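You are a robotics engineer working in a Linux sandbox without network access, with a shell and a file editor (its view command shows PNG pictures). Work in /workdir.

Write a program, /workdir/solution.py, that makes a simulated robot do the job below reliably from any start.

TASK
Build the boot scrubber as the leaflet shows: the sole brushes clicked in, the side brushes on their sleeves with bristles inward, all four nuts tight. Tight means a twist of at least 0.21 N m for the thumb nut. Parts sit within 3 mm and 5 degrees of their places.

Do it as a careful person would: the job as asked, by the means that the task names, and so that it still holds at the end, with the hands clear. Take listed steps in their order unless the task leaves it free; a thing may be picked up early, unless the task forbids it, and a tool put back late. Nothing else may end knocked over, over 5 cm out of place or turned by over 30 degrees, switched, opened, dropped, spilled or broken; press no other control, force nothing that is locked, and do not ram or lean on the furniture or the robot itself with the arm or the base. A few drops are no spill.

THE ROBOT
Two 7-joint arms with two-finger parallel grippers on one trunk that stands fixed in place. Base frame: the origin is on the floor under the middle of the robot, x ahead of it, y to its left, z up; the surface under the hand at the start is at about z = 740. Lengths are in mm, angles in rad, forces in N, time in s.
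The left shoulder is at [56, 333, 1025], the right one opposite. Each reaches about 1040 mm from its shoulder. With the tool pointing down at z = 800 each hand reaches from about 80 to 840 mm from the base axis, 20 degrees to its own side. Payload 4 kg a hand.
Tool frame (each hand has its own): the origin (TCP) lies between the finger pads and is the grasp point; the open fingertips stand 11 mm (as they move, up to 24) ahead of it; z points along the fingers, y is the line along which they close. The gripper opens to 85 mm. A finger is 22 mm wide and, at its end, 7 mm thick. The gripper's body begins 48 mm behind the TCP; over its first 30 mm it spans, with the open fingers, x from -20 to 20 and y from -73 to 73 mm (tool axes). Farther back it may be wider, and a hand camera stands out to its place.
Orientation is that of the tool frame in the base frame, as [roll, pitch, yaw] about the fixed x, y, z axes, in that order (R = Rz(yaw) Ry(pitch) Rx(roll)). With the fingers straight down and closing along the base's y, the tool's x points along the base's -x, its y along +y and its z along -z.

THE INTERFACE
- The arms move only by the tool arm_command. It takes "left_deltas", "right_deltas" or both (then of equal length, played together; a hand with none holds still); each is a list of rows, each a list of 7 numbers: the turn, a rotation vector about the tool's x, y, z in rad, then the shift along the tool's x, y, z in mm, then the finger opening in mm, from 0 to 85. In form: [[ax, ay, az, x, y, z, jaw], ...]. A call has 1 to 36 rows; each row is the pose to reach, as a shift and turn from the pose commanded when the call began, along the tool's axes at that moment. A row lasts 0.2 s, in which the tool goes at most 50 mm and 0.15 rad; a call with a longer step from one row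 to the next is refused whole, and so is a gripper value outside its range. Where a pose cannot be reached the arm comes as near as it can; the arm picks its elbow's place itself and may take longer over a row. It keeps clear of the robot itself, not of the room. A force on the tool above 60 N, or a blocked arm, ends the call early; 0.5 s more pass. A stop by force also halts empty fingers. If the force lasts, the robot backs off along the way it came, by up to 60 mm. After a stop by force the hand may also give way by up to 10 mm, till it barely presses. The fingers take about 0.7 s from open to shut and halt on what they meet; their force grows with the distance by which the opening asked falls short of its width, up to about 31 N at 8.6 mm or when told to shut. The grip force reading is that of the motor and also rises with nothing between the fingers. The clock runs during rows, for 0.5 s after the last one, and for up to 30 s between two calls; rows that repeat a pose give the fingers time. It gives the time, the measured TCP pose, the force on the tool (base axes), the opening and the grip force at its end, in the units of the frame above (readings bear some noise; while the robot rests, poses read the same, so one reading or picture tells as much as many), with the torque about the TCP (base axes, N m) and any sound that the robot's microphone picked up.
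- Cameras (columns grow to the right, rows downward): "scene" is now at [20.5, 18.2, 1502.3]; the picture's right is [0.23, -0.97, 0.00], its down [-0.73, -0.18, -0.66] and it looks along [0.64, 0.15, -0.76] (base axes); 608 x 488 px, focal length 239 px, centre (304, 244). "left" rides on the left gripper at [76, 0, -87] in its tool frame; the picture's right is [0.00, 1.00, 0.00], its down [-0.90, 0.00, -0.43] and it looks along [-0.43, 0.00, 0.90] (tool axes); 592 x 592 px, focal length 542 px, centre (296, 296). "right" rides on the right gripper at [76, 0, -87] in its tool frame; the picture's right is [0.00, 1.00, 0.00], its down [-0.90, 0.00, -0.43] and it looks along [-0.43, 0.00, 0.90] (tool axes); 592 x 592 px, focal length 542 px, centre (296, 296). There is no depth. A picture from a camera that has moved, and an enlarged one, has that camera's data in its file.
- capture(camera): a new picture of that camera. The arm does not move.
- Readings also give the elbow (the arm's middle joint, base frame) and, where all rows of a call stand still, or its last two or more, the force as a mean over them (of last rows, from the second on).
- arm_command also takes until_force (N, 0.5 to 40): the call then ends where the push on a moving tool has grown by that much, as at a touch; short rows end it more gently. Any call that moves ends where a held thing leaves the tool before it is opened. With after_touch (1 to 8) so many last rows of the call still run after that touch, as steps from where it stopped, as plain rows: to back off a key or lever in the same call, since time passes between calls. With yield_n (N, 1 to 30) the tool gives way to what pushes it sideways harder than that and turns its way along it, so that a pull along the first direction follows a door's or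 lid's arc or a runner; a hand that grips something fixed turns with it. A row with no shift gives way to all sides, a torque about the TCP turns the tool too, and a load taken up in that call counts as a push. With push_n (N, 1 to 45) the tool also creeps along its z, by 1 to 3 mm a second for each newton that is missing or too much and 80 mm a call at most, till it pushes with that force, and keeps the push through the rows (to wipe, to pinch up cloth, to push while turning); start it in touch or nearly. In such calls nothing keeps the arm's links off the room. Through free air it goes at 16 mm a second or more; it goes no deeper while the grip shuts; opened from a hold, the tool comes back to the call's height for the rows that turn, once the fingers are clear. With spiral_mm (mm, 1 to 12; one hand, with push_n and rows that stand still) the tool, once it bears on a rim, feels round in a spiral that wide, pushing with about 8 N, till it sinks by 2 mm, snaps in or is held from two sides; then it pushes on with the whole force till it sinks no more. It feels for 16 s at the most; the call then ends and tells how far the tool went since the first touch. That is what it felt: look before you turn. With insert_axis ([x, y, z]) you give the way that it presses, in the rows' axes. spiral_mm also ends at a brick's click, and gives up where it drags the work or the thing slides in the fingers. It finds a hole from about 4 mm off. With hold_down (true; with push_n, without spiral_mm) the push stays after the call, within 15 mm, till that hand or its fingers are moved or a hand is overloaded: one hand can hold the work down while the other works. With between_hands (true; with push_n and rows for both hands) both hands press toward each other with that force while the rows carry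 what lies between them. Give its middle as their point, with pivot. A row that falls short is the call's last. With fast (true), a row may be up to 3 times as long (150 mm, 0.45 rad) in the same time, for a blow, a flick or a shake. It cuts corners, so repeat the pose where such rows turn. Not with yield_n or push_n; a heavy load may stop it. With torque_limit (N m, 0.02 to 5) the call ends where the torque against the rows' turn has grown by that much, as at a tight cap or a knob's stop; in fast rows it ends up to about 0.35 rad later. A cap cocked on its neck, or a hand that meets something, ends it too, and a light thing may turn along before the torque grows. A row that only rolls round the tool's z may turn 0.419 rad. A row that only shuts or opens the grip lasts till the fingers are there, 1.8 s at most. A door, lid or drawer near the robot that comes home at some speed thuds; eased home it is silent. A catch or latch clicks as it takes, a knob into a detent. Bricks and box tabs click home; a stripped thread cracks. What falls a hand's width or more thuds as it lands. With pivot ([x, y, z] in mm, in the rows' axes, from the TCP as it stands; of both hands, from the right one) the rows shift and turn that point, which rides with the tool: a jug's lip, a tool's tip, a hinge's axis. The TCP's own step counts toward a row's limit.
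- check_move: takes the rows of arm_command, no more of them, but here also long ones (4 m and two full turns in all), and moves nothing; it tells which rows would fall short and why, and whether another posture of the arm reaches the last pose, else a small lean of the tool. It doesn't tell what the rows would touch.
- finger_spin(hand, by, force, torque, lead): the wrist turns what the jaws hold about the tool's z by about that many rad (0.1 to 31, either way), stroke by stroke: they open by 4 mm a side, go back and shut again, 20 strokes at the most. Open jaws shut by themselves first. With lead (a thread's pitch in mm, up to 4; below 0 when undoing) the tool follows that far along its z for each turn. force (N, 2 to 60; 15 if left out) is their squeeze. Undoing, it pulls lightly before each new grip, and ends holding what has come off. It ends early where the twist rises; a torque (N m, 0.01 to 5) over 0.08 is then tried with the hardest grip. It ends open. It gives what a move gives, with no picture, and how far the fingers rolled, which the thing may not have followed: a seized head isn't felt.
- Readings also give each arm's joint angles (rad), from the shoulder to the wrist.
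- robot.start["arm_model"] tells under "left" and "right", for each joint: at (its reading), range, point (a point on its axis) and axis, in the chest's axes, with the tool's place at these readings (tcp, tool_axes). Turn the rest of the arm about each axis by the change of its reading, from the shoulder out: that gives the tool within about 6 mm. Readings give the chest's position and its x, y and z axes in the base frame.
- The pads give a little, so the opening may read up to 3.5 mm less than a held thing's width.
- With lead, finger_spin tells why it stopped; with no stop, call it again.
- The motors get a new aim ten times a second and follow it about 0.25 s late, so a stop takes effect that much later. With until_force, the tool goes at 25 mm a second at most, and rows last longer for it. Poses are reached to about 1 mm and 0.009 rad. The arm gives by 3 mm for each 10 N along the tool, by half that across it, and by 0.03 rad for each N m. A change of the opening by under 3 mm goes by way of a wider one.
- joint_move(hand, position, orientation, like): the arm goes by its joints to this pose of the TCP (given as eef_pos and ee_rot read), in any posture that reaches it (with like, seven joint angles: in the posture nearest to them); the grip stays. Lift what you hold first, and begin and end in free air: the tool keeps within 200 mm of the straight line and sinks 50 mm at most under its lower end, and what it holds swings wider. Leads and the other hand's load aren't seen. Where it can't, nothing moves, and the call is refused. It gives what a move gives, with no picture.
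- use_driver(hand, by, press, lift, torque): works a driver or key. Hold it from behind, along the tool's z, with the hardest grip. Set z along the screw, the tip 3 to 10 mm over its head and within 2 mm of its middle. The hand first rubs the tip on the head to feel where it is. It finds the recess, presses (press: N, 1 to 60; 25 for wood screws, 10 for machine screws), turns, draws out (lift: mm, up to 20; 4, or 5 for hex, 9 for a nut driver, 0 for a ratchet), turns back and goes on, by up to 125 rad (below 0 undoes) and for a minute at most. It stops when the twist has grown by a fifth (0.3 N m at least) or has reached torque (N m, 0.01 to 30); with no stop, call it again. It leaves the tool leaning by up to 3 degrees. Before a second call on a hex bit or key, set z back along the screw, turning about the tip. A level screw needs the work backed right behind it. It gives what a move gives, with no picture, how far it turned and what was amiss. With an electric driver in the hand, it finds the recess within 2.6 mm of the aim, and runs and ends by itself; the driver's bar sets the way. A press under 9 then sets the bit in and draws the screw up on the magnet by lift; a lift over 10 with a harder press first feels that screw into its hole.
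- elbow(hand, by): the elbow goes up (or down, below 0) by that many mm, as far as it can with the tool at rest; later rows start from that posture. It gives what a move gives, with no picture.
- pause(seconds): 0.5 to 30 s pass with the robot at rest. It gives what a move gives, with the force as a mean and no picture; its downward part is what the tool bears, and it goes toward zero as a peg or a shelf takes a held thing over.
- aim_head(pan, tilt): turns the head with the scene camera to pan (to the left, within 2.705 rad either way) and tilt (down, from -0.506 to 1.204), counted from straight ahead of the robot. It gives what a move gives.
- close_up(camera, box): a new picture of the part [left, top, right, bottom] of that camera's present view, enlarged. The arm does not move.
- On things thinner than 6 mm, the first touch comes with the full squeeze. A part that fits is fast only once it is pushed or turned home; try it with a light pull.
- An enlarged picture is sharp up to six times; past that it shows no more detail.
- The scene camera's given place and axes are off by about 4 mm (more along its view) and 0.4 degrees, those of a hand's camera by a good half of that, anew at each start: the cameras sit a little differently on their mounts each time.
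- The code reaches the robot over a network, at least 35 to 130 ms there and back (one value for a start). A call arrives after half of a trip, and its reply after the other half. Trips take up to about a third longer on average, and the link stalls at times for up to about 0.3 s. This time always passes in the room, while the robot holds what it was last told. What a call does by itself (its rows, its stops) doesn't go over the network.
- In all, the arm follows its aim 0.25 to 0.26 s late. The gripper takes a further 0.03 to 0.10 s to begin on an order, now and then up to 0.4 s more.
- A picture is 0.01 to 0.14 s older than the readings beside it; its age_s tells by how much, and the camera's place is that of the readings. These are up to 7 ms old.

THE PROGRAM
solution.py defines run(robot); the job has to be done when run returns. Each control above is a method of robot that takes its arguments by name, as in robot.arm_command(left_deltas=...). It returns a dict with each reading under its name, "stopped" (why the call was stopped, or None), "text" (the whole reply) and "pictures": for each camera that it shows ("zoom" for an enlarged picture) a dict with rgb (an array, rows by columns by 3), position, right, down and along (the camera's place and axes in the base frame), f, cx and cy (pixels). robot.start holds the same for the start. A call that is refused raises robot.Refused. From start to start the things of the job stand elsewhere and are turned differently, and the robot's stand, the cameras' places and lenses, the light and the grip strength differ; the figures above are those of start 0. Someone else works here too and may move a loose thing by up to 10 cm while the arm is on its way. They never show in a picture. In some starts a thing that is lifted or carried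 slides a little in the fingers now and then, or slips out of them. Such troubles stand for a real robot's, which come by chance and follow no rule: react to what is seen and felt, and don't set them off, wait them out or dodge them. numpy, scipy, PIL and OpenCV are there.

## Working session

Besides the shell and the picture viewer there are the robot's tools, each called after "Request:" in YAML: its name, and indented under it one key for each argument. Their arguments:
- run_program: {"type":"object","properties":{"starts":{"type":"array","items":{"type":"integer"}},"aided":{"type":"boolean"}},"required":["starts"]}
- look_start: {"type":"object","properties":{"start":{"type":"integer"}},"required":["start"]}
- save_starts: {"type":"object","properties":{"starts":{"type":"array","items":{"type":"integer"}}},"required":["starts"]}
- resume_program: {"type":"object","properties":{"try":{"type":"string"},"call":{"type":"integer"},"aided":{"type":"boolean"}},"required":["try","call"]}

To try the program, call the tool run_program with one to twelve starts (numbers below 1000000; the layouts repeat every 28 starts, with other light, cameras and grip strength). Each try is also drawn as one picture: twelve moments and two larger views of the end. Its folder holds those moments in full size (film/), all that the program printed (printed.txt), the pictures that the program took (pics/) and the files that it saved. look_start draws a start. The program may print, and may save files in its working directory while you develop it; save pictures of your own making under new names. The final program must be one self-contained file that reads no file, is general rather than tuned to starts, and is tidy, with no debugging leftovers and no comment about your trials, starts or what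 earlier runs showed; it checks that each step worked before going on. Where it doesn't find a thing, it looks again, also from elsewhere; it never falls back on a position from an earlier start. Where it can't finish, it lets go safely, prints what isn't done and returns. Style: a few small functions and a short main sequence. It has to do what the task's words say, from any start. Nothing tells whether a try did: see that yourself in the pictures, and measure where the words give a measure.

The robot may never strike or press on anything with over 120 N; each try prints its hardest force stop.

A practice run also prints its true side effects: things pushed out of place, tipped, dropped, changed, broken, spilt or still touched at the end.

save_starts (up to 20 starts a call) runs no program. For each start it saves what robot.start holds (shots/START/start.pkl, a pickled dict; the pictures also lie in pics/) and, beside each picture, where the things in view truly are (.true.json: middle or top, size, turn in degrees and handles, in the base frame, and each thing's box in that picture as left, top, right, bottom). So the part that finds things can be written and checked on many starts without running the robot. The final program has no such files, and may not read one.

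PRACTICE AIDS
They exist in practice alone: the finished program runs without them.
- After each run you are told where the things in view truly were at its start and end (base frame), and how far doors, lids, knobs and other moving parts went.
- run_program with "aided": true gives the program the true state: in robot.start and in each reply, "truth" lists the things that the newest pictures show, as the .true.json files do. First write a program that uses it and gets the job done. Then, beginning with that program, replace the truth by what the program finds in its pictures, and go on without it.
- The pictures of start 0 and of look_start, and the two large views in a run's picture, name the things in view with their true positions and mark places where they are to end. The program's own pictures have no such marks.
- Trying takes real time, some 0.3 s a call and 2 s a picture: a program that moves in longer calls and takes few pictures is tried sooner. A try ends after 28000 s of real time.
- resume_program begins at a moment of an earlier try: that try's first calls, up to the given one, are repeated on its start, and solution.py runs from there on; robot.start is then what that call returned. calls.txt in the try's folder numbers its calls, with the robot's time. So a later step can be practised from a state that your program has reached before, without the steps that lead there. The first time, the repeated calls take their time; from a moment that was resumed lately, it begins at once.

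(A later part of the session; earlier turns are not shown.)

```bash
cd /workdir; cat dev/p1_geom.py dev/p2_things.py dev/p3_vision.py
```

```text
"""Builds the boot scrubber: sole brushes, sleeves, side brushes, thumb nuts. Lengths in mm, angles in rad."""
from contextlib import suppress
from copy import copy
from dataclasses import dataclass, field, replace
from itertools import islice, product

import cv2
import numpy as np
from scipy.optimize import least_squares
from scipy.spatial import KDTree
from scipy.spatial.transform import Rotation

PI = np.pi
TABLE = 740.0
WORK_AREA = ((230, -720), (1050, 720))
UPPER_ARM, FOREARM, HAND = 420.9, 314.4, 309.5
HOME_JOINTS = [-0.74, 0.4, 0.0, 1.7, 0.0, 1.05, 0.0]
NUT_TORQUE, THREAD_PITCH = 0.3, 1.25
PATIENCE = 2400    # seconds for one part


class Trouble(Exception):
    """A step did not work out."""


# ---------------------------------------------------------------- geometry

def frame(shift=(0, 0, 0), turn=(0, 0, 0)):
    pose = np.eye(4)
    pose[:3, :3] = cv2.Rodrigues(np.array(turn, float))[0]
    pose[:3, 3] = shift
    return pose


def flat(x, y, z, yaw=0.0):
    return frame((x, y, z), (0, 0, yaw))


def apply(pose, points):
    return np.asarray(points, float) @ pose[:3, :3].T + pose[:3, 3]


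def raised(pose, height):
    return flat(0, 0, height) @ pose


def distance(pose, other):
    return np.linalg.norm(pose[:3, 3] - other[:3, 3])


def unit(vector):
    return vector / (np.linalg.norm(vector) + 1e-9)


def wrap(angle):
    return (angle + PI) % (2 * PI) - PI


def tool_pose(point, heading, lean=(0, 0)):
    """Fingers down, the camera looking toward the heading, then leaned about the tool's x and y."""
    return flat(*point, heading) @ np.diag([-1.0, 1, -1, 1]) @ frame(turn=(*lean, 0))


def heading_and_lean(pose):
    """The inverse of tool_pose."""
    up = -pose[:3, 2]
    swing = unit(np.cross([0, 0, 1], up)) * np.arccos(np.clip(up[2], -1, 1))
    level = frame(turn=-swing) @ pose
    return np.arctan2(-level[0, 1], level[1, 1]), (level[:3, :3].T @ swing)[:2]


def fingertip(opening):
    """How far the fingertips stand ahead of the TCP."""
    return np.sqrt(57.15 ** 2 - (opening / 2 - 5.2) ** 2) - 32.6


def prism(outline, low, high):
    """A convex solid, given as points round its foot and its top."""
    return np.array([[*point, z] for z in (low, high) for point in outline], float)


def box(length, width, low, high, x=0, y=0):
    corners = np.array([[1, 1], [-1, 1], [-1, -1], [1, -1], [1, 1]]) * [length / 2, width / 2] + [x, y]
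    sides = [np.linspace(a, b, int(np.linalg.norm(b - a) / 9) + 1, endpoint=False)
             for a, b in zip(corners, corners[1:])]
    return prism(np.vstack(sides), low, high)


def cylinder(diameter, low, high, x=0, y=0):
    angles = np.linspace(0, 2 * PI, 36, endpoint=False)
    return prism(np.c_[np.cos(angles), np.sin(angles)] * diameter / 2 + [x, y], low, high)


def grown(solid, margin):
    middle, half = solid.mean(0), np.ptp(solid, axis=0) / 2 + 1e-6
    return middle + (solid - middle) * np.maximum(1 + margin / half, 0)


def filled(solid):
    """Points all through a solid."""
    middle, size = solid.mean(0), np.ptp(solid, axis=0)
    layers = product(np.linspace(1, 0.2, int(min(size[:2]) / 20) + 1), np.linspace(-1, 1, int(size[2] / 14) + 2))
    return np.vstack([middle + (solid[:len(solid) // 2] - middle) * [across, across, up] for across, up in layers])


# ---------------------------------------------------------------- the things

@dataclass(eq=False)
class Hold:
    """A way to grip a thing."""
    cost: float
    tool: np.ndarray    # in the thing's frame
    width: float
    opening: float
    plain: bool         # fit for putting the thing into its place


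@dataclass(eq=False)
class Kind:
    name: str
    body: np.ndarray
    colour: str
    marks: list = field(default_factory=list)      # (points, colour) that tell it from other things
    faces: list = field(default_factory=list)      # (outline on its top or foot, colour within, colour without)
    bristles: list = field(default_factory=list)
    bulk: list = field(default_factory=list)       # further solids to keep clear of
    rests: list = field(default_factory=lambda: [np.eye(4)])    # ways to lie on the table, the most useful first
    twins: list = field(default_factory=lambda: [np.eye(4)])    # turns that leave it as it is
    holds: list = field(default_factory=list)
    entry: float = 0                               # height over its seat at which it first meets its place
    let_go: float = 0                              # height over its seat at which it is let go

    def __post_init__(self):
        self.cloud = np.vstack([filled(solid) for solid in (self.body, *self.bristles, *self.bulk)])
        self.footprint = self.cloud[np.unique((self.cloud / 12).round(), axis=0, return_index=True)[1]]
        self.size = np.ptp(self.body, axis=0).max()
        self.grain = np.clip(self.size / 30, 3.5, 8)
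        self.holds.sort(key=lambda hold: hold.cost)

    def holds_for(self, rank):
        """The holds in which it can be put down in that rest."""
        def suits(tool):
            return tool[2, 2] < -0.5 and abs(tool[2, 1]) < 0.65

        return [hold for hold in self.holds if any(suits(self.rests[rank] @ twin @ hold.tool) for twin in self.twins)]

    def marks_seen(self, pose, toward):
        """The marks, as far as the body does not hide them from an eye in that direction."""
        ray = np.arange(4, 100, 4)[:, None, None] * (toward @ pose[:3, :3]) - self.body.mean(0)
        seen = [(points[(abs(points + ray) > np.ptp(self.body, axis=0) / 2 - 2.5).any(2).all(0)], colour)
                for points, colour in self.marks]
        return [(points, colour) for points, colour in seen if len(points) > 9]

    def turns(self, rest, step):
        """The rest, turned on the table in every way that makes a difference."""
        def same(yaw):
            return any(abs(rest @ twin - flat(0, 0, 0, yaw) @ rest)[:3, :3].max() < 0.01 for twin in self.twins)

        period = next(yaw for yaw in (PI / 8, PI, 2 * PI) if same(yaw))
        return [flat(0, 0, 0, yaw) @ rest for yaw in (np.arange(0, period, step) if period > 1 else [0])]


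@dataclass(eq=False)
class Thing:
    kind: Kind
    pose: np.ndarray

    @property
    def cloud(self):
        return apply(self.pose, self.kind.cloud)

    @property
    def solids(self):
        return [apply(self.pose, solid) for solid in (self.kind.body, *self.kind.bristles)]

    @property
    def middle(self):
        return apply(self.pose, self.kind.body.mean(0))

    def gap(self, other):
        return np.linalg.norm(self.middle - other.middle)


def holes(diameter, height, colour, spots=((0, 0),)):
    return [(cylinder(diameter, z, z, *spot), "any", colour) for z in (0, height) for spot in spots]


def holds(width, heights, pitches=(0,), headings=(0,), shifts=(0,), rolls=(0,), rest=None):
    """Grips with the fingertips at those heights over the table, and so far from the middle toward the camera."""
    found = []
    for height, heading, shift, pitch, roll in product(heights, headings, shifts, np.radians(pitches), np.radians(rolls)):
        opening = width * np.cos(roll) + 45 * abs(np.sin(roll)) + 13
        lowest = 3 + 11 * abs(np.sin(pitch)) + (opening / 2 + 7) * abs(np.sin(roll))
        tool = (flat(0, 0, 0, heading) @ frame((-shift, 0, max(height, lowest)), (roll, 0, 0))
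                @ tool_pose((0, 0, 0), 0, (0, pitch)) @ frame((0, 0, -fingertip(width))))
        cost = 5 * abs(pitch) + 10 * abs(roll) + abs(shift) / 20 + abs(height - heights[0]) / 3
        plain = rest is None and pitch == roll == 0 and shift >= 0 and height == heights[0]
        found.append(Hold(cost, tool if rest is None else np.linalg.inv(rest) @ tool, width, opening, plain))
    return found


HALF_TURN = [np.eye(4), flat(0, 0, 0, PI)]
ALL_ROUND = [flat(0, 0, 0, yaw) for yaw in np.arange(16) * PI / 8]
LEANS = dict(pitches=(0, 12, 24, 36, 48), rolls=(0, -8, 8, -16, 16, -24, 24), shifts=(0, -25, 25))
FALLEN = dict(pitches=(0, 24, 45), rolls=(0, -16, 16, -30, 30), headings=(0, PI), shifts=(0, -25, 25, -40))
POSTS = list(product((-92, 92), (-66, 66)))

PLATE = Kind("plate", box(240, 210, 0, 7), "green", twins=HALF_TURN,
             bulk=[box(130, 174, 9, 15)] + [cylinder(8, 9, 119, x, y) for x, y in POSTS])
FRAME = Kind("frame", box(127, 39, 9, 15), "green", twins=HALF_TURN, holds=holds(39, [11], (0, 12, 24)))
BOARD = Kind("peg board", box(246, 68, 0, 6), "wood", twins=HALF_TURN, bulk=[box(195, 8, 8, 24)])
# The leaflet is known by its dark picture of the scrubber from above.
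LEAFLET = Kind("leaflet", box(118, 103, 0, 0, 128, 64.5), "ink", bulk=[box(420, 297, -15, 0, 0, 148)],
               marks=[(np.vstack([box(36, 1, 0, 0, 128, y) for y in (48, 81)]), "green"),
                      (np.vstack([box(1, 70, 0, 0, x, 64.5) for x in (83, 173)]), "wood")],
               rests=[frame(turn=(1.1, 0, 0))])

# A part that has fallen over is righted by way of its second rest: on its end or edge.
SOLE_RESTS = [np.eye(4), frame((-22, 0, 62.4), (0, 1.728, 0)), frame((0, 22.3, 18.3), (1.693, 0, 0)), frame((0, 0, 45), (PI, 0, 0))]
SOLE = Kind("sole brush", box(119.5, 31.7, 0.3, 19.7), "wood", bristles=[box(110, 25, 20, 45)], entry=7,
            marks=[(box(96, 12, 32, 38), "dark"), (box(96, 16, 0, 2), "wood")], rests=SOLE_RESTS, twins=HALF_TURN,
            holds=holds(32, (10, 15), **LEANS) + holds(32, (24, 32), **FALLEN, rest=SOLE_RESTS[3])
            + holds(45, (12, 18), **FALLEN, rest=frame((0, 22.5, 16), (PI / 2, 0, 0))))

SLEEVE_RESTS = [np.eye(4), frame((-25, 0, 10), (0, PI / 2, 0))]
SLEEVE = Kind("sleeve", cylinder(19.9, 0.4, 49.6), "red", faces=holes(9.4, 49, "red"), entry=110, let_go=9.5,
              rests=SLEEVE_RESTS, twins=ALL_ROUND + [frame((0, 0, 50), (0, PI, 0)) @ twin for twin in ALL_ROUND],
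              holds=holds(20, [36], (0, 15, 30)) + holds(20, (30, 22), (45, 55, -45, -55))
              + holds(20, (4, 8, 12), (0, 15, 30), shifts=(0, -15, 15), rest=SLEEVE_RESTS[1])
              + holds(50, (4, 10), headings=[PI / 2], rest=SLEEVE_RESTS[1]))

SIDE_RESTS = [np.eye(4), frame((-22, 0, 95), (0, PI / 2, 0)), frame((0, 22, 28), (PI / 2, 0, 0)), frame((0, -22, 28), (-PI / 2, 0, 0))]
SIDE = Kind("side brush", box(190, 28, 0, 44, y=-14), "wood", bristles=[box(108, 28, 6, 38, y=14)], entry=60,
            marks=[(box(90, 2, 10, 34, y=23), "ink"), (box(180, 18, 44, 44, y=-14), "wood")],
            faces=[(box(190, 28, 44, 44, y=-14), "wood", "any"), *holes(10, 44, "wood", ((-66, -14), (66, -14)))],
            rests=SIDE_RESTS, twins=[np.eye(4), frame((0, 0, 44), (0, PI, 0))],
            holds=holds(56, (22, 30), headings=(0, PI), **LEANS) + holds(44, (12, 20), **FALLEN, rest=SIDE_RESTS[2])
            + holds(44, (34, 42), **FALLEN, rest=SIDE_RESTS[3]))

NUT_RESTS = [np.eye(4), frame((-10, 0, 15), (0, PI / 2, 0)), frame((0, 0, 16), (PI, 0, 0))]
NUT = Kind("nut", cylinder(29.4, 4.5, 15.8), "yellow", bulk=[cylinder(16, 0, 4.5)], entry=16, let_go=7.5,
           faces=[(cylinder(29.2, 16, 16), "yellow", "any"), (cylinder(16, 0, 0), "yellow", "any"), *holes(9, 16, "yellow")],
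           rests=NUT_RESTS, twins=ALL_ROUND,
           holds=holds(30, (4, 9, 12), (0, 6, 12, 24)) + holds(30, [4], (36, 45), shifts=[4])
           + holds(30, (3, 7), (0, 12, 24), rest=NUT_RESTS[2]) + holds(30, [3], (36, 45), shifts=[4], rest=NUT_RESTS[2]))

# Where the parts belong, in the plate's frame and in the leaflet's order.
PLACES = ([Thing(SOLE, flat(0, y, 9)) for y in (-66, 0, 66)] + [Thing(SLEEVE, flat(x, y, 9)) for x, y in POSTS]
          + [Thing(SIDE, flat(78 * side, 0, 59, side * PI / 2)) for side in (-1, 1)]
          + [Thing(NUT, flat(x, y, 103)) for x, y in POSTS])


# ---------------------------------------------------------------- seeing

def camera_pose(picture):
    pose = np.eye(4)
    pose[:3] = np.column_stack([picture[key] for key in ("right", "down", "along", "position")])
    return pose


class View:
    """A white-balanced picture, sorted into colours, with its camera."""

    def __init__(self, picture, pose):
        self.pose, self.f = pose, picture["f"]
        self.centre = np.array([picture["cx"], picture["cy"]]) - 0.5
        pixels = picture["rgb"][::4, ::4].reshape(-1, 3).astype(float)
        greys = pixels[np.ptp(pixels, axis=1) <= 0.3 * pixels.max(1)]
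        white = np.median(greys[greys.sum(1) >= np.percentile(greys.sum(1), 70)], axis=0)
        self.rgb = (picture["rgb"] / (white + 1)).astype(np.float32)
        hue, saturation, value = cv2.split(cv2.cvtColor(cv2.GaussianBlur(self.rgb, (0, 0), 0.7), cv2.COLOR_RGB2HSV))
        warm = (hue > 15) & (hue < 62) & (saturation > 0.3) & (value > 0.2)
        tuft_gap = np.ones([int(3 * self.f / max(pose[2, 3] - TABLE, 150)) * 2 + 1] * 2, np.uint8)
        self.colours = {
            "any": value >= 0,
            "dark": cv2.morphologyEx(np.uint8(value < 0.3), cv2.MORPH_CLOSE, tuft_gap) > 0,
            "pale": (saturation < 0.2) & (value > 0.55),
            "ink": (saturation > 0.22) | (value < 0.4),
            "green": (hue > 85) & (hue < 168) & (saturation > 0.13) & (value > 0.08) & (value < 0.8),
            "red": ((hue < 14) | (hue > 345)) & (saturation > 0.4) & (value > 0.15),
            "wood": warm,
            "yellow": warm & (hue + 30 * saturation > 55.5),
        }
        self.hidden = np.zeros(value.shape, np.uint8)

    def project(self, points):
        local = (points - self.pose[:3, 3]) @ self.pose[:3, :3]
        return self.centre + self.f * local[..., :2] / np.maximum(local[..., 2:], 20)

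    def read(self, mask, points, beyond=False):
        """The mask's value where the points show."""
        column, row = np.moveaxis(np.floor(self.project(points) + 0.5).astype(int), -1, 0)
        within = (column >= 0) & (row >= 0) & (column < mask.shape[1]) & (row < mask.shape[0])
        return np.where(within, mask[row * within, column * within], beyond)

    def shade(self, mask, solids):
        for solid in solids:
            cv2.fillConvexPoly(mask, cv2.convexHull(self.project(solid).round().astype(np.int32)), 1)
        return mask


def sample(image, pixels):
    return cv2.remap(image.astype(np.float32), pixels.astype(np.float32), None, cv2.INTER_LINEAR)


def silhouette(view, solid):
    """Points of a solid along its outline in the picture, and the outline's outward normals there."""
    pixels = view.project(solid)
    start = cv2.convexHull(pixels.astype(np.float32), returnPoints=False)[:, 0]
    end = np.roll(start, -1)
    steps = pixels[end] - pixels[start]
    lengths = np.linalg.norm(steps, axis=1) + 1e-9
    ends = np.cumsum(lengths)
    along = np.linspace(0, ends[-1], int(np.clip(ends[-1] / 5, 30, 300)), endpoint=False)
    side = np.searchsorted(ends, along, "right")
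    share = ((ends[side] - along) / lengths[side])[:, None]
    return share * solid[start[side]] + (1 - share) * solid[end[side]], (steps / lengths[:, None])[side, ::-1] * [1, -1]


def find_edges(view, pixels, normals, within, without, reach):
    """For each pixel, how far along its normal one colour gives way to the other (NaN if nowhere near)."""
    offsets = np.arange(-reach - 4, reach + 4.1, 0.5)
    lines = pixels[:, None] + offsets[:, None] * normals[:, None]
    inner, outer = sample(within, lines), sample(without, lines)
    rgb = sum(sample(view.rgb, lines + aside * normals[:, None, ::-1] * [1, -1]) for aside in (-1, 0, 1)) / 3
    strength = (np.linalg.norm(rgb[:, 9:-7] - rgb[:, 7:-9], axis=2) * np.exp(-0.5 * (offsets[8:-8] / (reach + 1)) ** 2)
                * np.minimum(inner[:, 3:-13], inner[:, 1:-15]) * np.minimum(outer[:, 13:-3], outer[:, 15:-1]))
    best = strength.argmax(1) + 8
    slopes = np.diff(rgb[np.arange(len(pixels))[:, None], best[:, None] + np.arange(-4, 5)], axis=1)
    weights = np.maximum((slopes * slopes[:, 2:6].sum(1, keepdims=True)).sum(2), 0) ** 2 + 1e-15
    found = offsets[best] + weights @ np.arange(-1.75, 2, 0.5) / weights.sum(1)
    return np.where(strength.max(1) > 0.025, found, np.nan)


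def match_outline(view, kind, pose, reach):
    """The kind's outline points that should show, with their normals and the pixels of the edges near them."""
    colours, matches = view.colours, []
    reach = int(2 + reach * view.f / distance(pose, view.pose))
    covered = view.shade(view.hidden.copy(), Thing(kind, pose).solids[1:])
    rim = colours["wood" if kind is NUT else kind.colour]
    outlines = [(kind.body, rim, np.where(rim, 0.25, 1 - 0.4 * colours["dark"]), covered)]
    for face, within, without in kind.faces:
        if unit(view.pose[:3, 3] - apply(pose, face.mean(0))) @ pose[:3, 2] * (1 if face[0, 2] else -1) > 0.4:
            outlines.append((face, colours[within], colours[without], view.hidden))
    for solid, within, without, hidden in outlines:
        points, normals = silhouette(view, apply(pose, solid))
        pixels = view.project(points)
        pixels += find_edges(view, pixels, normals, within, without, reach)[:, None] * normals
        matches.append(np.c_[apply(np.linalg.inv(pose), points), normals, pixels][view.read(hidden, points, 1) == 0])
    return np.vstack(matches)


def misses(view, pose, matches):
    """In pixels, how far each outline point lies from its edge; large where it has none."""
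    gaps = ((view.project(apply(pose, matches[:, :3])) - matches[:, 5:]) * matches[:, 3:5]).sum(1)
    return np.nan_to_num(gaps, nan=50)


def fit_outline(views, kind, place, spread, reach):
    """Finds the numbers, each about 0 give or take its spread, for which the pose place(numbers, view) fits.

    Also returns the share of the outline that bears them out in the worst view (of four or more, the second worst).
    """
    def gaps(scaled):
        return [misses(view, place(scaled * spread, view), found) for view, found in zip(views, matches)]

    def residuals(scaled):
        miss = np.concatenate(gaps(scaled)) / (0.6 + near)
        return np.r_[(0.6 + near) * np.sign(miss) * np.sqrt(np.log1p(miss ** 2)), scaled]

    best = np.zeros(len(spread))
    for near in reach * np.array([1, 0.6, 0.3, 0.12, 0.05]):
        matches = [match_outline(view, kind, place(best * spread, view), near) for view in views]
        best = least_squares(residuals, best, x_scale="jac", max_nfev=12).x
    hits = [abs(gap) < 1 + 0.4 * view.f / distance(place(best * spread, view), view.pose)
            for view, gap in zip(views, gaps(best))]
    return best * spread, sorted(hit.sum() / max(len(hit), 12) for hit in hits)[len(hits) // 4]


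def refine(views, thing, reach, rise=0.01, tilt=1e-5):
    """The better pose of a thing that may be about so much off sideways, upward and in tilt, and how well that fits."""
    def place(numbers, _=None):
        return frame(thing.middle + numbers[:3], numbers[3:]) @ flat(*-thing.middle) @ thing.pose

    numbers, support = fit_outline(views, thing.kind, place, np.array([reach, reach, rise, tilt, tilt, reach / 50]), reach)
    return place(numbers), support


def candidates(views, kind, turns, middles):
    """Poses, each one of the turns about one of the middles, at which the kind's colours show; the likeliest first."""
    def share(colour, points, beyond=False):
        return np.mean([view.read(mask[colour], points, beyond) for view, mask in zip(views, masks)], axis=(0, -1))

    masks = [dict(colours, own=colours[kind.colour] | (colours["dark"] | colours["wood"]) & bool(kind.bristles),
                  new=colours[kind.colour] & (view.hidden == 0)) for view in views for colours in [view.colours]]
    toward = unit(sum(unit(view.pose[:3, 3] - middles.mean(0)) for view in views))
    middles, centre, ranked = middles[share("own", middles[:, None]) > 0.7], kind.body.mean(0), []
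    middles = middles[share("new", middles[:, None] + grown(kind.body, -2)[::8] - centre) > 0] if len(views) > 1 else middles
    for turn in turns:
        spots, score = middles - apply(turn, centre), np.ones(len(middles))
        for points, colour in [*kind.marks_seen(turn, toward), (grown(kind.body, -kind.grain), "own")]:
            score = score * share(colour, spots[:, None] + apply(turn, points[::len(points) // 24 + 1]))
            spots, score = spots[score > 0.5], score[score > 0.5]
        alone = 1 - share("own", spots[:, None] + apply(turn, grown(kind.body, kind.grain)), True)
        ranks = score ** 2 * alone * np.minimum(4 * share("new", spots[:, None] + apply(turn, grown(kind.body, -2))), 1)
        ranked += [(rank, spot, turn) for rank, spot in zip(ranks, spots) if rank > 0.12]
    ranked.sort(key=lambda entry: -entry[0])
    return np.array([flat(*spot) @ turn for _, spot, turn in ranked[:20000]]).reshape(-1, 4, 4)


def likeness(view, sole):
    """How well wood and bristles lie in the picture as they would for that sole brush; about 1 for the right pose."""
    block, bristles, around = (view.shade(np.zeros_like(view.hidden), [solid]) > view.hidden
                               for solid in (*sole.solids, apply(sole.pose, box(128, 48, -8, 53))))
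    if (view.pose[:3, 3] - apply(sole.pose, (0, 0, 20))) @ sole.pose[:3, 2] < 0:
        bristles &= ~block
    dark, wood = view.colours["dark"], view.colours["wood"]
    agreed, shown = np.where(bristles, dark, block & wood & ~dark), (block | bristles | dark | wood) & around
    return agreed.sum() / (0.69 * shown.sum() + 1)


def true_side_up(view, nut):
    """The pose of a nut that lies flat, turned over if need be: its top is smooth, and its foot has a hub."""
    upright = nut.pose[2, 2] > 0
    rings = np.stack([cylinder(diameter, 16 * upright, 0)[:36] for diameter in range(13, 24)])
    shades = sample(view.rgb.sum(2), view.project(apply(nut.pose, rings)))
    smooth = np.median(np.ptp(shades, axis=0) / shades.mean(0)) < 0.1
    return nut.pose if smooth == upright else nut.pose @ NUT_RESTS[2]


def fits(views, kind, poses, tries, **slack):
    """(support, thing) for the first so many of the poses that differ, each refined."""
    found, marks = [], np.c_[kind.body[::len(kind.body) // 4], np.ones(4)].T
    while len(poses) and len(found) < tries:
        pose, support = refine(views, Thing(kind, poses[0]), np.clip(kind.size / 7, 8, 16), **slack)
        in_sight = np.mean([view.read(view.hidden, apply(pose, kind.body), 1) == 0 for view in views])
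        if kind is SOLE:
            support *= np.median([likeness(view, Thing(kind, pose)) for view in views]) ** 2
        found.append((support * min(in_sight / 0.45, 1), Thing(kind, pose)))
        taken = views[0].shade(np.zeros_like(views[0].hidden), [apply(pose, kind.body)] * int(support > 0.85))
        unlike = np.min([abs((poses - poses[0] @ twin) @ marks).max(axis=(1, 2)) for twin in kind.twins], axis=0)
        poses = poses[(unlike > 12 + kind.size / 12) & (views[0].read(taken, (poses @ marks.mean(1))[:, :3]) == 0)]
    return found


def detect(view, kind, area, count, rise, expected=()):
    """Up to so many things of a kind on the table within the area (two corners), the surest first."""
    ranked = [(support + 0.02, thing) for pose in expected for support, thing in fits([view], kind, pose[None], 1, rise=rise)]
    for rank, rest in enumerate(kind.rests):
        level = TABLE + apply(rest, kind.body.mean(0))[2]
        grid = np.mgrid[area[0][0]:area[1][0]:kind.grain, area[0][1]:area[1][1]:kind.grain, level:level + 1].reshape(3, -1).T
        poses = candidates([view], kind, kind.turns(rest, 0.2 if kind.size < 60 else 0.09), grid)
        doubt = (0.12 if kind.bristles else 0.04) * (rank > 0)
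        ranked += [(support - doubt, thing) for support, thing in fits([view], kind, poses, count + 4, rise=rise)]
    found, taken = [], view.hidden.copy()
    for support, thing in sorted(ranked, key=lambda fit: -fit[0]):
        if support > 0.62 and not view.read(taken, thing.middle, 1):
            found.append(thing)
            view.shade(taken, thing.solids[:1])
    return found[:count]


def detect_stray(views, kind, spot, known):
    """A thing of this kind near the spot, not among the known ones, that lies on anything and in any way; or None."""
    def could_lie_so(thing):
        height = thing.cloud[:, 2].min() - TABLE
        return (-5 < min(height, others.query(thing.cloud)[0].min()) < 10 and others.query(thing.middle)[0] > 3
                and min(map(thing.gap, known)) > 12)

    others = KDTree(np.vstack([thing.cloud for thing in known]))
    grid = np.mgrid[-200:200:kind.grain, -200:200:kind.grain, 8:135:6].reshape(3, -1).T + [*spot[:2], TABLE]
    grid = grid[others.query(grid, distance_upper_bound=7)[0] > 7]
    rests = [frame(turn=(0, pitch, 0)) @ frame(turn=(roll, 0, 0))
             for pitch in np.radians(np.arange(-80, 81, 20) if kind.bristles else [0])
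             for roll in np.arange(0, 2 * PI, PI / 4 if kind.bristles else PI / 8)]
    poses = candidates(views, kind, [flat(0, 0, 0, yaw) @ rest for yaw in np.arange(0, PI, 0.15) for rest in rests], grid)
    ranked = [fit for up in (1, 0, -1) for fit in fits(views, kind, poses[poses[:, 2, 2].round() == up], 7, rise=8, tilt=0.3)]
    ranked.sort(key=lambda fit: -fit[0])
    return next((thing for support, thing in ranked if support > 0.62 and could_lie_so(thing)), None)


def table_extent(view, points):
    """Two corners of the stretch of table on which the points lie, carried on to its sides."""
    extent = np.array([points.min(0), points.max(0)])[:, :2]
    for corner, step in zip(extent, (-10, 10)):
        line = np.c_[extent[0, 0] + np.arange(100, 450, 10), np.zeros(35), np.full(35, TABLE)]
        while view.read(view.colours["pale"], line + [0, corner[1] + 3 * step, 0]).mean() > 0.3:
            corner[1] += step
    return extent


def table_view(robot, correction):
    """One sharp picture of the whole table, pieced together from close-ups of the scene camera."""
    whole, scale = robot.capture(camera="scene")["pictures"]["scene"], 2.6
    mosaic = {key: whole[key] * scale for key in ("f", "cx", "cy")}
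    mosaic["rgb"] = cv2.resize(whole["rgb"], None, fx=scale, fy=scale, interpolation=cv2.INTER_CUBIC)
    view = View(whole, camera_pose(whole) @ correction)
    for y in (420, -420, 0):
        corners = view.project(np.array([(x, y + side, z) for x, z in ((270, TABLE), (980, 850)) for side in (-280, 280)]))
        corners = corners.clip(0, whole["rgb"].shape[1::-1])
        part = robot.close_up(camera="scene", box=[*map(int, corners.min(0)), *map(int, corners.max(0))])["pictures"]["zoom"]
        zoom = mosaic["f"] / part["f"]
        shift = [mosaic[key] - 0.5 - zoom * (part[key] - 0.5) for key in ("cx", "cy")]
        cv2.warpAffine(part["rgb"], np.c_[np.eye(2) * zoom, shift], mosaic["rgb"].shape[1::-1], mosaic["rgb"],
                       borderMode=cv2.BORDER_TRANSPARENT)
    return View(mosaic, view.pose)


def calibrate(views, plate, plate_slack, mount_slack):
    """The plate's pose and the correction to the camera's mount with which the pictures agree."""
    def moved(numbers):
        return plate.pose @ flat(*numbers[:2], 0, numbers[2])

    def place(numbers, view):
        return view.pose @ frame(numbers[3:6], numbers[6:]) @ np.linalg.inv(view.pose) @ moved(numbers)

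    spread = np.r_[plate_slack * np.array([1, 1, 0.005]), mount_slack * np.array([.5, .5, 1, .001, .001, .001])]
    numbers, support = fit_outline(views, plate.kind, place, spread, 15)
    if support < 0.5:
        raise Trouble("the plate is not where it was")
    return moved(numbers), np.linalg.inv(frame(numbers[3:6], numbers[6:]))
```

```bash
cd /workdir; cat dev/p4_arm.py dev/p5_plan.py
```

```text
# ---------------------------------------------------------------- arms

def hand_boxes(opening):
    """Corners of boxes round half of the hand (y > 0), in the tool's frame: finger, knuckle, body, cameras."""
    tip, y = fingertip(opening), opening / 2
    return np.array([[(-11, y, tip - 6), (11, y + 7, tip)], [(-11, y, tip - 37), (11, y + 13, tip - 6)],
                     [(-20, y, tip - 48), (20, y + 28, tip - 37)], [(-20, 14, -48), (20, y + 28, tip - 48)],
                     [(-20, 0, -78), (20, 73, -48)], [(-46, 0, -350), (46, 46, -78)],
                     [(37, 0, -112), (80, 17, -84)], [(30, 0, -190), (86, 46, -145)]])


def hand_solids(opening):
    return [np.array(list(product(*corners.T))) * [1, side, 1] for corners in hand_boxes(opening) for side in (1, -1)]


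def clearance(tool, opening, points):
    """How near the hand comes to the points (30 at most)."""
    local = (points - tool[:3, 3]) @ tool[:3, :3]
    local[:, 1] = abs(local[:, 1])
    local = local[(abs(local[:, 0] - 20) < 96) & (local[:, 1] < 103) & (local[:, 2] < 55), None]
    low, high = hand_boxes(opening).transpose(1, 0, 2)
    return np.linalg.norm(local - local.clip(low, high), axis=2).min(initial=30)


def backed(tool, back=130):
    """The tool drawn back along its fingers, by default to where its camera looks at what it is to grip."""
    return tool @ frame((0, 0, -back))


def room_on_way(tool, opening, points):
    """The hand's least clearance as it comes in along its fingers."""
    return min(clearance(backed(tool, back), opening, points) for back in range(0, 131 if tool[2, 2] > -0.999 else 1, 26))


class Arm:
    def __init__(self, job, side):
        self.job, self.robot, self.side = job, job.robot, side
        self.sign = 1 if side == "left" else -1
        self.shoulder = np.array([60, 330 * self.sign, 1025])
        self.reply = self.robot.start
        self.mount = np.linalg.inv(self.pose) @ camera_pose(self.reply["pictures"][side])
        self.jaw, self.parked, self.calibrated = 85, False, False
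        self.held, self.hold = None, None    # the Thing is posed in the tool's frame
        self.heard = ""

    def read(self, name):
        return self.reply[f"{self.side}_{name}"]

    @property
    def pose(self):
        return frame(self.read("eef_pos"), Rotation.from_euler("xyz", self.read("ee_rot")).as_rotvec())

    def call(self, control, **arguments):
        """Returns why the call was stopped, or None."""
        try:
            self.reply = getattr(self.robot, control)(**arguments)
        except self.robot.Refused as refusal:
            raise Trouble(f"{control} was refused: {refusal}") from refusal
        self.heard += "".join(line for line in self.reply["text"].splitlines() if line.startswith("heard"))
        if self.held:
            self.job.last_handled = self.pose[:3, 3]
            if self.read("width") < 8 or "left the tool" in self.reply["text"]:
                name, self.held = self.held.kind.name, None
                raise Trouble(f"a {name} slipped from the fingers")
        return self.reply["stopped"]

    def play(self, rows, **options):
        self.parked = False
        rows = [[*map(float, row), float(self.jaw)] for row in rows]
        return self.call("arm_command", **{f"{self.side}_deltas": rows}, **options)

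    def grip(self, opening):
        self.jaw, self.held = opening, None
        self.play([np.zeros(6)])

    def seize(self, kind, hold):
        self.grip(0)
        if not hold.width - 3.5 < self.read("width") < hold.opening - 7:
            raise Trouble(f"the fingers missed a {kind.name}")

    def posture(self, pose):
        """Shoulder-to-wrist distance, the arm's bearing, and the wrist's bend and roll with the elbow up."""
        to_wrist = apply(pose, (0, 0, -HAND)) - self.shoulder
        span, along = np.linalg.norm(to_wrist), unit(to_wrist)
        run = np.clip((UPPER_ARM ** 2 - FOREARM ** 2 + span ** 2) / (2 * span), 0, UPPER_ARM)
        elbow = run * along + np.sqrt(UPPER_ARM ** 2 - run ** 2) * unit([0, 0, 1] - along[2] * along)
        forearm = unit(to_wrist - elbow) @ pose[:3, :3]
        return span, np.arctan2(along[1], along[0]), np.arccos(forearm[2]), np.arctan2(-forearm[1], forearm[0])

    def strain(self, pose):
        """A cost of the pose for this arm, infinite beyond its reach and near the trunk or the other shoulder."""
        span, _, bend, roll = self.posture(pose)
        x, y, _ = apply(pose, (0, 0, -HAND)) - self.shoulder * [1, -1, 1]
        if 280 < span < 724 and 0.2 < bend < 1.95 and abs(roll) < 2.8 and x > 90 and np.hypot(x, y) > 290:
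            return max(span - 680, 0) / 40 + 10 * max(0.45 - bend, 0) + span / 2000 + (roll / 2.8) ** 4 + abs(roll) / 20
        return np.inf

    def facing(self, point):
        """The heading that leaves the last joint in the middle of its range."""
        return np.arctan2(*(point - self.shoulder)[1::-1]) + PI

    def line(self, target, step):
        """Poses along a straight line to the target, turning the way that the last joint allows."""
        start = self.pose
        (heading0, lean0), (heading1, lean1) = heading_and_lean(start), heading_and_lean(target)
        _, bearing, _, roll = self.posture(target)
        expected = bearing - self.posture(start)[1] - roll + self.sign * self.read("joint angles")[6]
        turn = wrap(heading1 - heading0)
        if abs(turn) > 0.3 or distance(start, target) > 100:
            turn = expected + wrap(turn - expected)
        shift = target[:3, 3] - start[:3, 3]
        count = int(max(np.linalg.norm(shift) / step, np.hypot(turn, np.linalg.norm(lean1 - lean0)) / 0.13)) + 1
        return [tool_pose(start[:3, 3] + t * shift, heading0 + t * turn, lean0 + t * (lean1 - lean0))
                for t in np.arange(1, count + 1) / count]

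    def follow(self, poses, **options):
        """Returns why the move was stopped, or None."""
        base = self.pose
        for first in range(0, len(poses), 36):
            deltas = [np.linalg.inv(base) @ pose for pose in poses[first:first + 36]]
            if self.play([[*cv2.Rodrigues(d[:3, :3])[0].ravel(), *d[:3, 3]] for d in deltas], **options):
                return self.reply["stopped"]
            base = base @ deltas[-1]
        return None

    def feel(self, target, speed, force, **options):
        """Moves at so many mm a second till it meets something; tells whether it did."""
        return bool(self.follow(self.line(target, speed / 5), until_force=force, **options))

    def move(self, target, step=40.0, adjust=lambda pose: pose, **options):
        stopped = self.follow([adjust(pose) for pose in self.line(target, step)], **options)
        self.call("pause", seconds=0.5)
        if stopped or distance(self.pose, adjust(target)) > 20:
            raise Trouble(f"the {self.side} hand was held up on its way")

    def reach(self, target, slack=0.6):
        """Goes the last stretch slowly, ready to stop at a touch, and corrects what is left."""
        if distance(self.pose, target) > 10:
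            self.move(target, 5, until_force=8)
        for _ in range(4):
            if np.linalg.norm((self.pose - target)[:3, 3] * [1, 1, 0.4]) > slack:
                self.move(target, 15)

    def lifted(self, pose):
        """The pose, raised where need be till the hand and its load pass over all that is on the table."""
        points = np.vstack([*hand_solids(self.jaw), *(self.held.solids if self.held else [])])
        return raised(pose, max(self.job.headroom - apply(pose, points)[:, 2].min(), 0))

    def rise(self):
        if distance(self.pose, self.lifted(self.pose)) > 3:
            self.move(self.lifted(self.pose), 20)

    def handy(self, pose):
        """The pose with the fingers hung straight under the wrist, drawn in to where the hand can turn freely."""
        out = (apply(pose, (0, 0, -HAND)) - self.shoulder)[:2]
        x, y = self.shoulder[:2] + unit(out) * np.clip(np.linalg.norm(out), 330, 640)
        return tool_pose((min(x, self.job.fence), y, pose[2, 3]), heading_and_lean(pose)[0])

    def travel(self, target):
        """Goes over the things on the table, by way of handy poses if the straight way won't do."""
        self.rise()
        way = [self.lifted(pose) for pose in [self.pose, *self.line(target, 40)]]
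        if any(pose[0, 3] > self.job.fence + 5 or self.strain(pose) == np.inf for pose in way):
            for pose in (self.pose, target):
                self.move(self.handy(pose), adjust=self.lifted)
        self.move(target, adjust=self.lifted)

    def park(self):
        """Out of the scene camera's view and the other arm's way, with the elbow up."""
        home = tool_pose((400, 640 * self.sign, 1000), PI + 0.74 * self.sign)
        if self.parked:
            return
        self.call("pause", seconds=0.5)
        here = self.pose
        try:
            self.travel(tool_pose((min(here[0, 3], 480), here[1, 3], max(here[2, 3], 980)), heading_and_lean(here)[0]))
            self.travel(home)
        except Trouble:
            self.rise()
        if abs(np.array(self.read("joint angles")) - HOME_JOINTS).max() > 0.6:
            self.call("joint_move", hand=self.side, position=home[:3, 3].tolist(), like=HOME_JOINTS,
                      orientation=Rotation.from_matrix(home[:3, :3]).as_euler("xyz").tolist())
        self.parked = True

    def look(self):
        view = View(self.robot.capture(camera=self.side)["pictures"][self.side], self.pose @ self.mount)
        view.shade(view.hidden, [apply(self.pose, grown(solid, 0.7)) for solid in hand_solids(self.read("width"))[:8]])
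        view.colours["dark"] &= view.hidden == 0
        return view

    def viewpoint(self, point, heading, far, aside=0.0, pitch=0.0):
        """The pose nearest to the wishes from which the hand's camera has the point in view, or None."""
        found, obstacles = [], self.job.obstacles()
        for turn, tilt, roll in product((0, -0.4, 0.4, -0.9, 0.9), np.arange(0, 1, 0.22), (0, -0.25, 0.25, -0.5, 0.5)):
            tool = tool_pose((0, 0, 0), heading + turn, (roll, tilt))
            tool[:3, 3] = point - apply(tool @ self.mount, (aside, -0.15 * far, far))
            if tool[2, 3] > self.job.headroom + 20 and self.strain(tool) < 1.6:
                found.append((abs(turn) + abs(tilt - pitch) + 1.5 * abs(roll), tool))
        found.sort(key=lambda entry: entry[0])
        return next((tool for _, tool in found if clearance(tool, 85, obstacles) > 25), None)


# ---------------------------------------------------------------- the table and what is on it

class Job:
    def __init__(self, robot):
        self.robot = robot
        self.arms = [Arm(self, "left"), Arm(self, "right")]
        self.head_correction = np.eye(4)
        self.plate, self.extent, self.clutter, self.surveyed = None, None, None, False
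        self.fixtures, self.loose, self.refuted = [], [], []
        self.filled, self.tight = [], []
        self.last_handled, self.doubt, self.dice = None, 0, np.random.default_rng(0)

    def clock(self):
        return self.robot.pause(seconds=0.5)["clock"]

    def whim(self, count=None):
        """An addition to a cost, so that a choice which led to trouble isn't made over and over."""
        return self.doubt * self.dice.random(count)

    def at(self, place, height=0.0):
        return Thing(place.kind, raised(self.plate.pose @ place.pose, height))

    def open_places(self, kind=None):
        return [place for place in PLACES if place not in self.filled and kind in (None, place.kind)]

    @property
    def built(self):
        """The plate, with what is on it counted as hiding its outline."""
        return Thing(replace(PLATE, bristles=[solid for place in self.filled for solid in place.solids]), self.plate.pose)

    @property
    def things(self):
        return [self.plate, *self.fixtures, *self.loose, *map(self.at, self.filled)]

    @property
    def headroom(self):
        """The height over which a hand passes the posts and all parts."""
        return max([TABLE + 119] + [thing.solids[0][:, 2].max() for thing in self.loose]) + 15

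    @property
    def fence(self):
        """The x up to which a hand may turn freely in front of the leaflet."""
        tall = [thing.cloud[thing.cloud[:, 2] > TABLE + 124, 0].min() for thing in self.fixtures if thing.kind is LEAFLET]
        return min(tall, default=np.inf) - 110

    def obstacles(self, *but):
        return np.vstack([thing.cloud for thing in self.things if thing not in but])

    def over_plate(self, thing):
        return (abs(apply(np.linalg.inv(self.plate.pose), thing.middle)) < PLATE.body.max(0))[:2].all()

    def use(self, arm):
        for other in self.arms:
            if other is not arm:
                other.park()
        return arm


def find_plate(job):
    """Finds the plate with the scene camera, and returns that view."""
    for pan in (0, 0.25, -0.25):
        job.robot.aim_head(pan=pan, tilt=0.95)
        view = table_view(job.robot, job.head_correction)
        for plate in detect(view, job.built.kind if job.plate else PLATE, WORK_AREA, 1, rise=1.0):
            turned = job.plate and plate.pose[:2, 0] @ job.plate.pose[:2, 0] < 0
            job.plate = Thing(PLATE, raised(plate.pose @ HALF_TURN[bool(turned)], TABLE - plate.pose[2, 3]))
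            return view
    raise Trouble("the plate is not to be seen")


def survey(job):
    """Parks the arms and finds everything anew with the scene camera."""
    for arm in job.arms:
        arm.park()
    view = find_plate(job)
    if all(arm.calibrated for arm in job.arms):
        measure_plate(job)
        correction = calibrate([view], job.built, 0.001, 2)[1]
        job.head_correction, view.pose = job.head_correction @ correction, view.pose @ correction
    job.fixtures = detect(view, LEAFLET, WORK_AREA, 1, rise=0.1) + detect(view, BOARD, WORK_AREA, 1, rise=0.1)
    job.loose = []
    find_parts(job, view)
    if job.extent is None:
        job.extent = table_extent(view, job.obstacles())
    grid = np.mgrid[job.extent[0, 0]:job.extent[1, 0]:8, job.extent[0, 1]:job.extent[1, 1]:8, TABLE:TABLE + 1].reshape(3, -1).T
    known = view.shade(np.zeros_like(view.hidden), [grown(thing.cloud, 12) for thing in job.things])
    job.clutter = grid[view.read(known | view.colours["pale"], grid) == 0]
    job.surveyed = True


def find_parts(job, view):
    """Adds the parts that lie on the table, but not those drawn on the leaflet. Only sleeves stand on the board."""
    view.shade(view.hidden, [apply(thing.pose, LEAFLET.bulk[0]) for thing in job.fixtures if thing.kind is LEAFLET]
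               + [thing.solids[0] for thing in (job.plate, *map(job.at, job.filled))])
    for kind in (SLEEVE, SIDE, SOLE, NUT):
        missing = len(job.open_places(kind))
        refuted = [thing for thing in job.refuted if thing.kind is kind]
        found = detect(view, kind, WORK_AREA, missing + len(refuted), rise=0.1) if missing else []
        found = [thing for thing in found if all(thing.gap(other) > 12 for other in refuted)][:missing]
        view.shade(view.hidden, [solid for thing in found + job.fixtures for solid in thing.solids])
        job.loose += found


def views_of(job, arm, point, wishes):
    """Pictures of a point, each wished as a turn of the hand, a distance, a shift aside and a pitch."""
    views = []
    for turn, far, aside, pitch in wishes:
        tool = arm.viewpoint(point, arm.facing(point) + turn, far, aside, pitch)
        if tool is not None:
            job.use(arm).travel(tool)
            views.append(arm.look())
    return views


def search(job, kind):
    """Looks the table over with the hand cameras, from where a part was last handled, till one of this kind turns up."""
    low, high = job.extent + [[70, 130], [-200, -130]]
    spots = [np.array([x, y, TABLE]) for y in np.linspace(low[1], high[1], 5) for x in np.linspace(low[0], high[0], 2)]
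    first = job.plate.middle if job.last_handled is None else np.r_[job.last_handled[:2], TABLE]
    alike = [thing for thing in job.things if thing.kind.colour == kind.colour or thing.kind is LEAFLET]
    for spot in sorted([first, job.plate.middle, *spots], key=lambda spot: np.linalg.norm(spot - first)):
        views = views_of(job, job.arms[int(spot[1] < 0)], spot, [(turn, 400, 0, 0.1) for turn in (-2.2, -0.8, 0.8, 2.2)])
        for view in views:
            view.shade(view.hidden, [solid for thing in alike for solid in thing.solids[:1 + (thing.kind is SIDE)]])
        if views and (stray := detect_stray(views, kind, spot, job.things)):
            return job.loose.append(stray)
    raise Trouble(f"no {kind.name} is to be found")


def plate_views(job, arm, wishes):
    views = views_of(job, arm, job.plate.middle, wishes)
    if len(views) < len(wishes) * 0.6:
        raise Trouble(f"the {arm.side} hand can't get a view of the plate")
    return views


def calibrate_hand(job, arm):
    views = plate_views(job, arm, [(-2.2, 400, 70, 0), (-1.4, 300, -50, 0.4), (-0.4, 420, -90, 0),
                                   (0.4, 300, 50, 0.2), (1.4, 400, 90, 0.5), (2.2, 310, -50, 0)])
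    job.plate.pose, correction = calibrate(views, job.plate, 10, 1)
    arm.mount, arm.calibrated = arm.mount @ correction, True


def measure_plate(job):
    """Measures where the plate is, and notes parts that have slid from the fingers into their places."""
    views = plate_views(job, job.arms[int(job.plate.middle[1] < 0)], [(-1.2, 380, 0, 0.2), (1.2, 380, 0, 0.2)])
    pose, support = refine(views, job.built, reach=15)
    if support < 0.5:
        raise Trouble("the plate is not where it was")
    job.plate.pose = pose
    for place in [place for first in job.open_places()[:1] for place in job.open_places(first.kind)]:
        if any(seated(job, place, view) for view in views) and (place.kind is not SOLE or press_home(job, place)):
            job.filled.append(place)


def seated(job, place, view):
    """The part in that place as the picture shows it, or None. A nut may be anywhere on its thread."""
    play = NUT.let_go / 2 * (place.kind is NUT)
    expected, view = job.at(place, play), copy(view)
    view.hidden = view.shade(view.hidden.copy(), [apply(job.plate.pose, cylinder(9, 59, 119, x, y))
                                                  for x, y in POSTS if place.kind is SLEEVE])
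    pose, support = refine([view], expected, reach=3, rise=2 + play)
    there = support > 0.6 and (abs(pose - expected.pose)[:3, 3] < [4, 4, 7 + play]).all()
    return Thing(place.kind, pose) if there else None


def plate_unmoved(job, view):
    """Tells whether the picture shows the plate where it was. One picture corrects its pose only in part."""
    pose, support = refine([view], job.built, reach=3)
    unmoved = support > 0.5 and abs(apply(pose, PLATE.body) - job.plate.solids[0]).max() < 2.5
    job.plate.pose[:2, 3] += unmoved * (pose - job.plate.pose)[:2, 3] / 5
    return unmoved


# ---------------------------------------------------------------- planning

@dataclass
class Grip:
    cost: float
    arm: Arm
    hold: Hold
    twin: np.ndarray

    def tool(self, thing):
        return thing.pose @ self.twin @ self.hold.tool


def best_grip(arm, thing, hold, obstacles, picking, least_room=3.0):
    """The cheapest turn in which the arm can take up (or put down) the thing in this hold, or None."""
    reachable, own = [], thing.cloud
    for twin in thing.kind.twins:
        tool = thing.pose @ twin @ hold.tool
        if tool[2, 2] < -0.5 and abs(tool[2, 1]) < (0.62 if picking else 0.72):
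            poses = [tool, raised(tool, TABLE + 134 - own[:, 2].min()), backed(tool)][:2 + picking]
            reachable.append((max(map(arm.strain, poses)) + 4 * abs(tool[2, 1]), twin, tool))
    best = None
    for strain, twin, tool in sorted(reachable, key=lambda entry: entry[0]):
        if strain == np.inf or best and best.cost < strain + 0.1:
            break
        lowest = apply(tool, np.vstack(hand_solids(hold.opening)))[:, 2].min()
        if lowest > max(own[:, 2].min() - 15, TABLE + 1.5) and clearance(tool, hold.opening, own) > 1:
            room = (room_on_way if picking else clearance)(tool, hold.opening, obstacles)
            cost = strain + 8 / max(room, 1) - 8 / 30 + arm.job.whim()
            if room > least_room and not (best and best.cost < cost):
                best = Grip(cost, arm, hold, twin)
    return best


def direct_plan(job, thing, place, obstacles):
    """The cheapest (cost, grip to take up, grip to put down) with the fingers straight down, or None."""
    best = None
    for hold, arm in product([hold for hold in thing.kind.holds if hold.plain], job.arms):
        if thing.pose[2, 2] < 0.9999 or best and best[0] < hold.cost + 0.8:
            break
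        pick = best_grip(arm, thing, hold, obstacles, True)
        put = pick and best_grip(arm, job.at(place, place.kind.let_go), hold, obstacles, False)
        if put and (not best or hold.cost + pick.cost + put.cost < best[0]):
            best = (hold.cost + pick.cost + put.cost, pick, put)
    return best


def free_spots(job, thing, rest, obstacles):
    """Poses on the table with room for the thing to rest so; first the roomy and handy ones, far from the edges."""
    (low, high), near, found = job.extent, KDTree(np.vstack([obstacles, job.clutter])[:, :2]), []
    grid = np.mgrid[low[0]:min(high[0], job.fence + 30, 740):25, low[1]:high[1]:25].reshape(2, -1).T
    for turn in thing.kind.turns(rest, PI / 6):
        points = grid[:, None] + apply(turn, thing.kind.footprint)[:, :2]
        room = near.query(points, distance_upper_bound=80)[0].min(1).clip(1, 80) * ((points > low) & (points < high)).all(axis=(1, 2))
        cost = 300 / (room + 1) + np.hypot(grid[:, 0] - 560, grid[:, 1] - thing.middle[1] / 2) / 200 + job.whim(len(grid))
        cost += (140 - np.c_[grid - low, high - grid].min(1)).clip(0) / 30
        found += [(cost[k], flat(*grid[k], TABLE) @ turn) for k in np.flatnonzero(room > 24)]
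    return [Thing(thing.kind, pose) for _, pose in sorted(found, key=lambda entry: entry[0])[:400]]


def find_spot(job, thing, picks, obstacles, places=(), keep_free=()):
    """The best (pick, spot, grip there) to put a thing down so that it can go on from there, or None.

    picks(holds) gives the grips to choose from. From its first rest it must get to one of the places, if any are given.
    """
    kind = thing.kind
    for rank, rest in enumerate(kind.rests):
        holds_here = kind.holds_for(rank)
        better = kind.holds_for(min(rank - 1, 1)) if rank else [hold for hold in holds_here if hold.plain]
        onward = list(product([hold for hold in holds_here if hold in better][:8], job.arms))
        grips = picks(holds_here)
        for pick, spot in product(grips, free_spots(job, thing, rest, np.vstack([obstacles, *keep_free])) if grips else ()):
            put = best_grip(pick.arm, spot, pick.hold, obstacles, False)
            if put and any(best_grip(arm, spot, hold, obstacles, True) for hold, arm in onward):
                if rank or not places or any(direct_plan(job, spot, place, obstacles) for place in places):
                    return pick, spot, put
    return None


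def relay_plan(job, thing, **wishes):
    """A grip that takes the thing up in any hold, a better spot for it and the grip there, or None."""
    def picks(holds_here):
        grips = (best_grip(arm, thing, hold, obstacles, True, 1.5) for hold, arm in product(holds_here, job.arms))
        return sorted(islice(filter(None, grips), 8), key=lambda grip: grip.cost + grip.hold.cost)

    obstacles = job.obstacles(thing)
    return find_spot(job, thing, picks, obstacles, **wishes)


def plate_strain(job, pose):
    """The cost of the open place that is hardest to reach, were the plate there."""
    def strain(place):
        over = raised(pose @ place.pose @ place.kind.holds[0].tool, 134 - place.pose[2, 3])[:3, 3]
        return min(arm.strain(tool_pose(over, arm.facing(over))) for arm in job.arms)

    return max(strain(place) for place in PLACES if place not in (job.tight if place.kind is NUT else job.filled))


def pull_plan(job):
    """The best shift that brings the plate within reach, and the parts that are in its way."""
    def in_way(thing):
        gaps = [(abs(apply(np.linalg.inv(flat(*share * shift) @ job.plate.pose), thing.cloud))[:, :2] - PLATE.body.max(0)[:2]).max(1).min()
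                for share in np.linspace(0, 1, 5)]
        return min(gaps) < min(gaps[0] - 1, 14)

    plans = []
    for shift in np.mgrid[-240:1:16, -240:241:16, :1].reshape(3, -1).T:
        end = Thing(PLATE, flat(*shift) @ job.plate.pose)
        strain, outline = plate_strain(job, end.pose), end.solids[0][:, :2]
        if strain < np.inf and ((outline > job.extent[0]) & (outline < job.extent[1])).all() and not any(map(in_way, job.fixtures)):
            things = list(filter(in_way, job.loose))
            plans.append((np.linalg.norm(shift) / 60 + strain + len(things), flat(*shift), things))
    if not plans:
        raise Trouble("the plate can't be brought within reach")
    return min(plans, key=lambda plan: plan[0])[1:]
```

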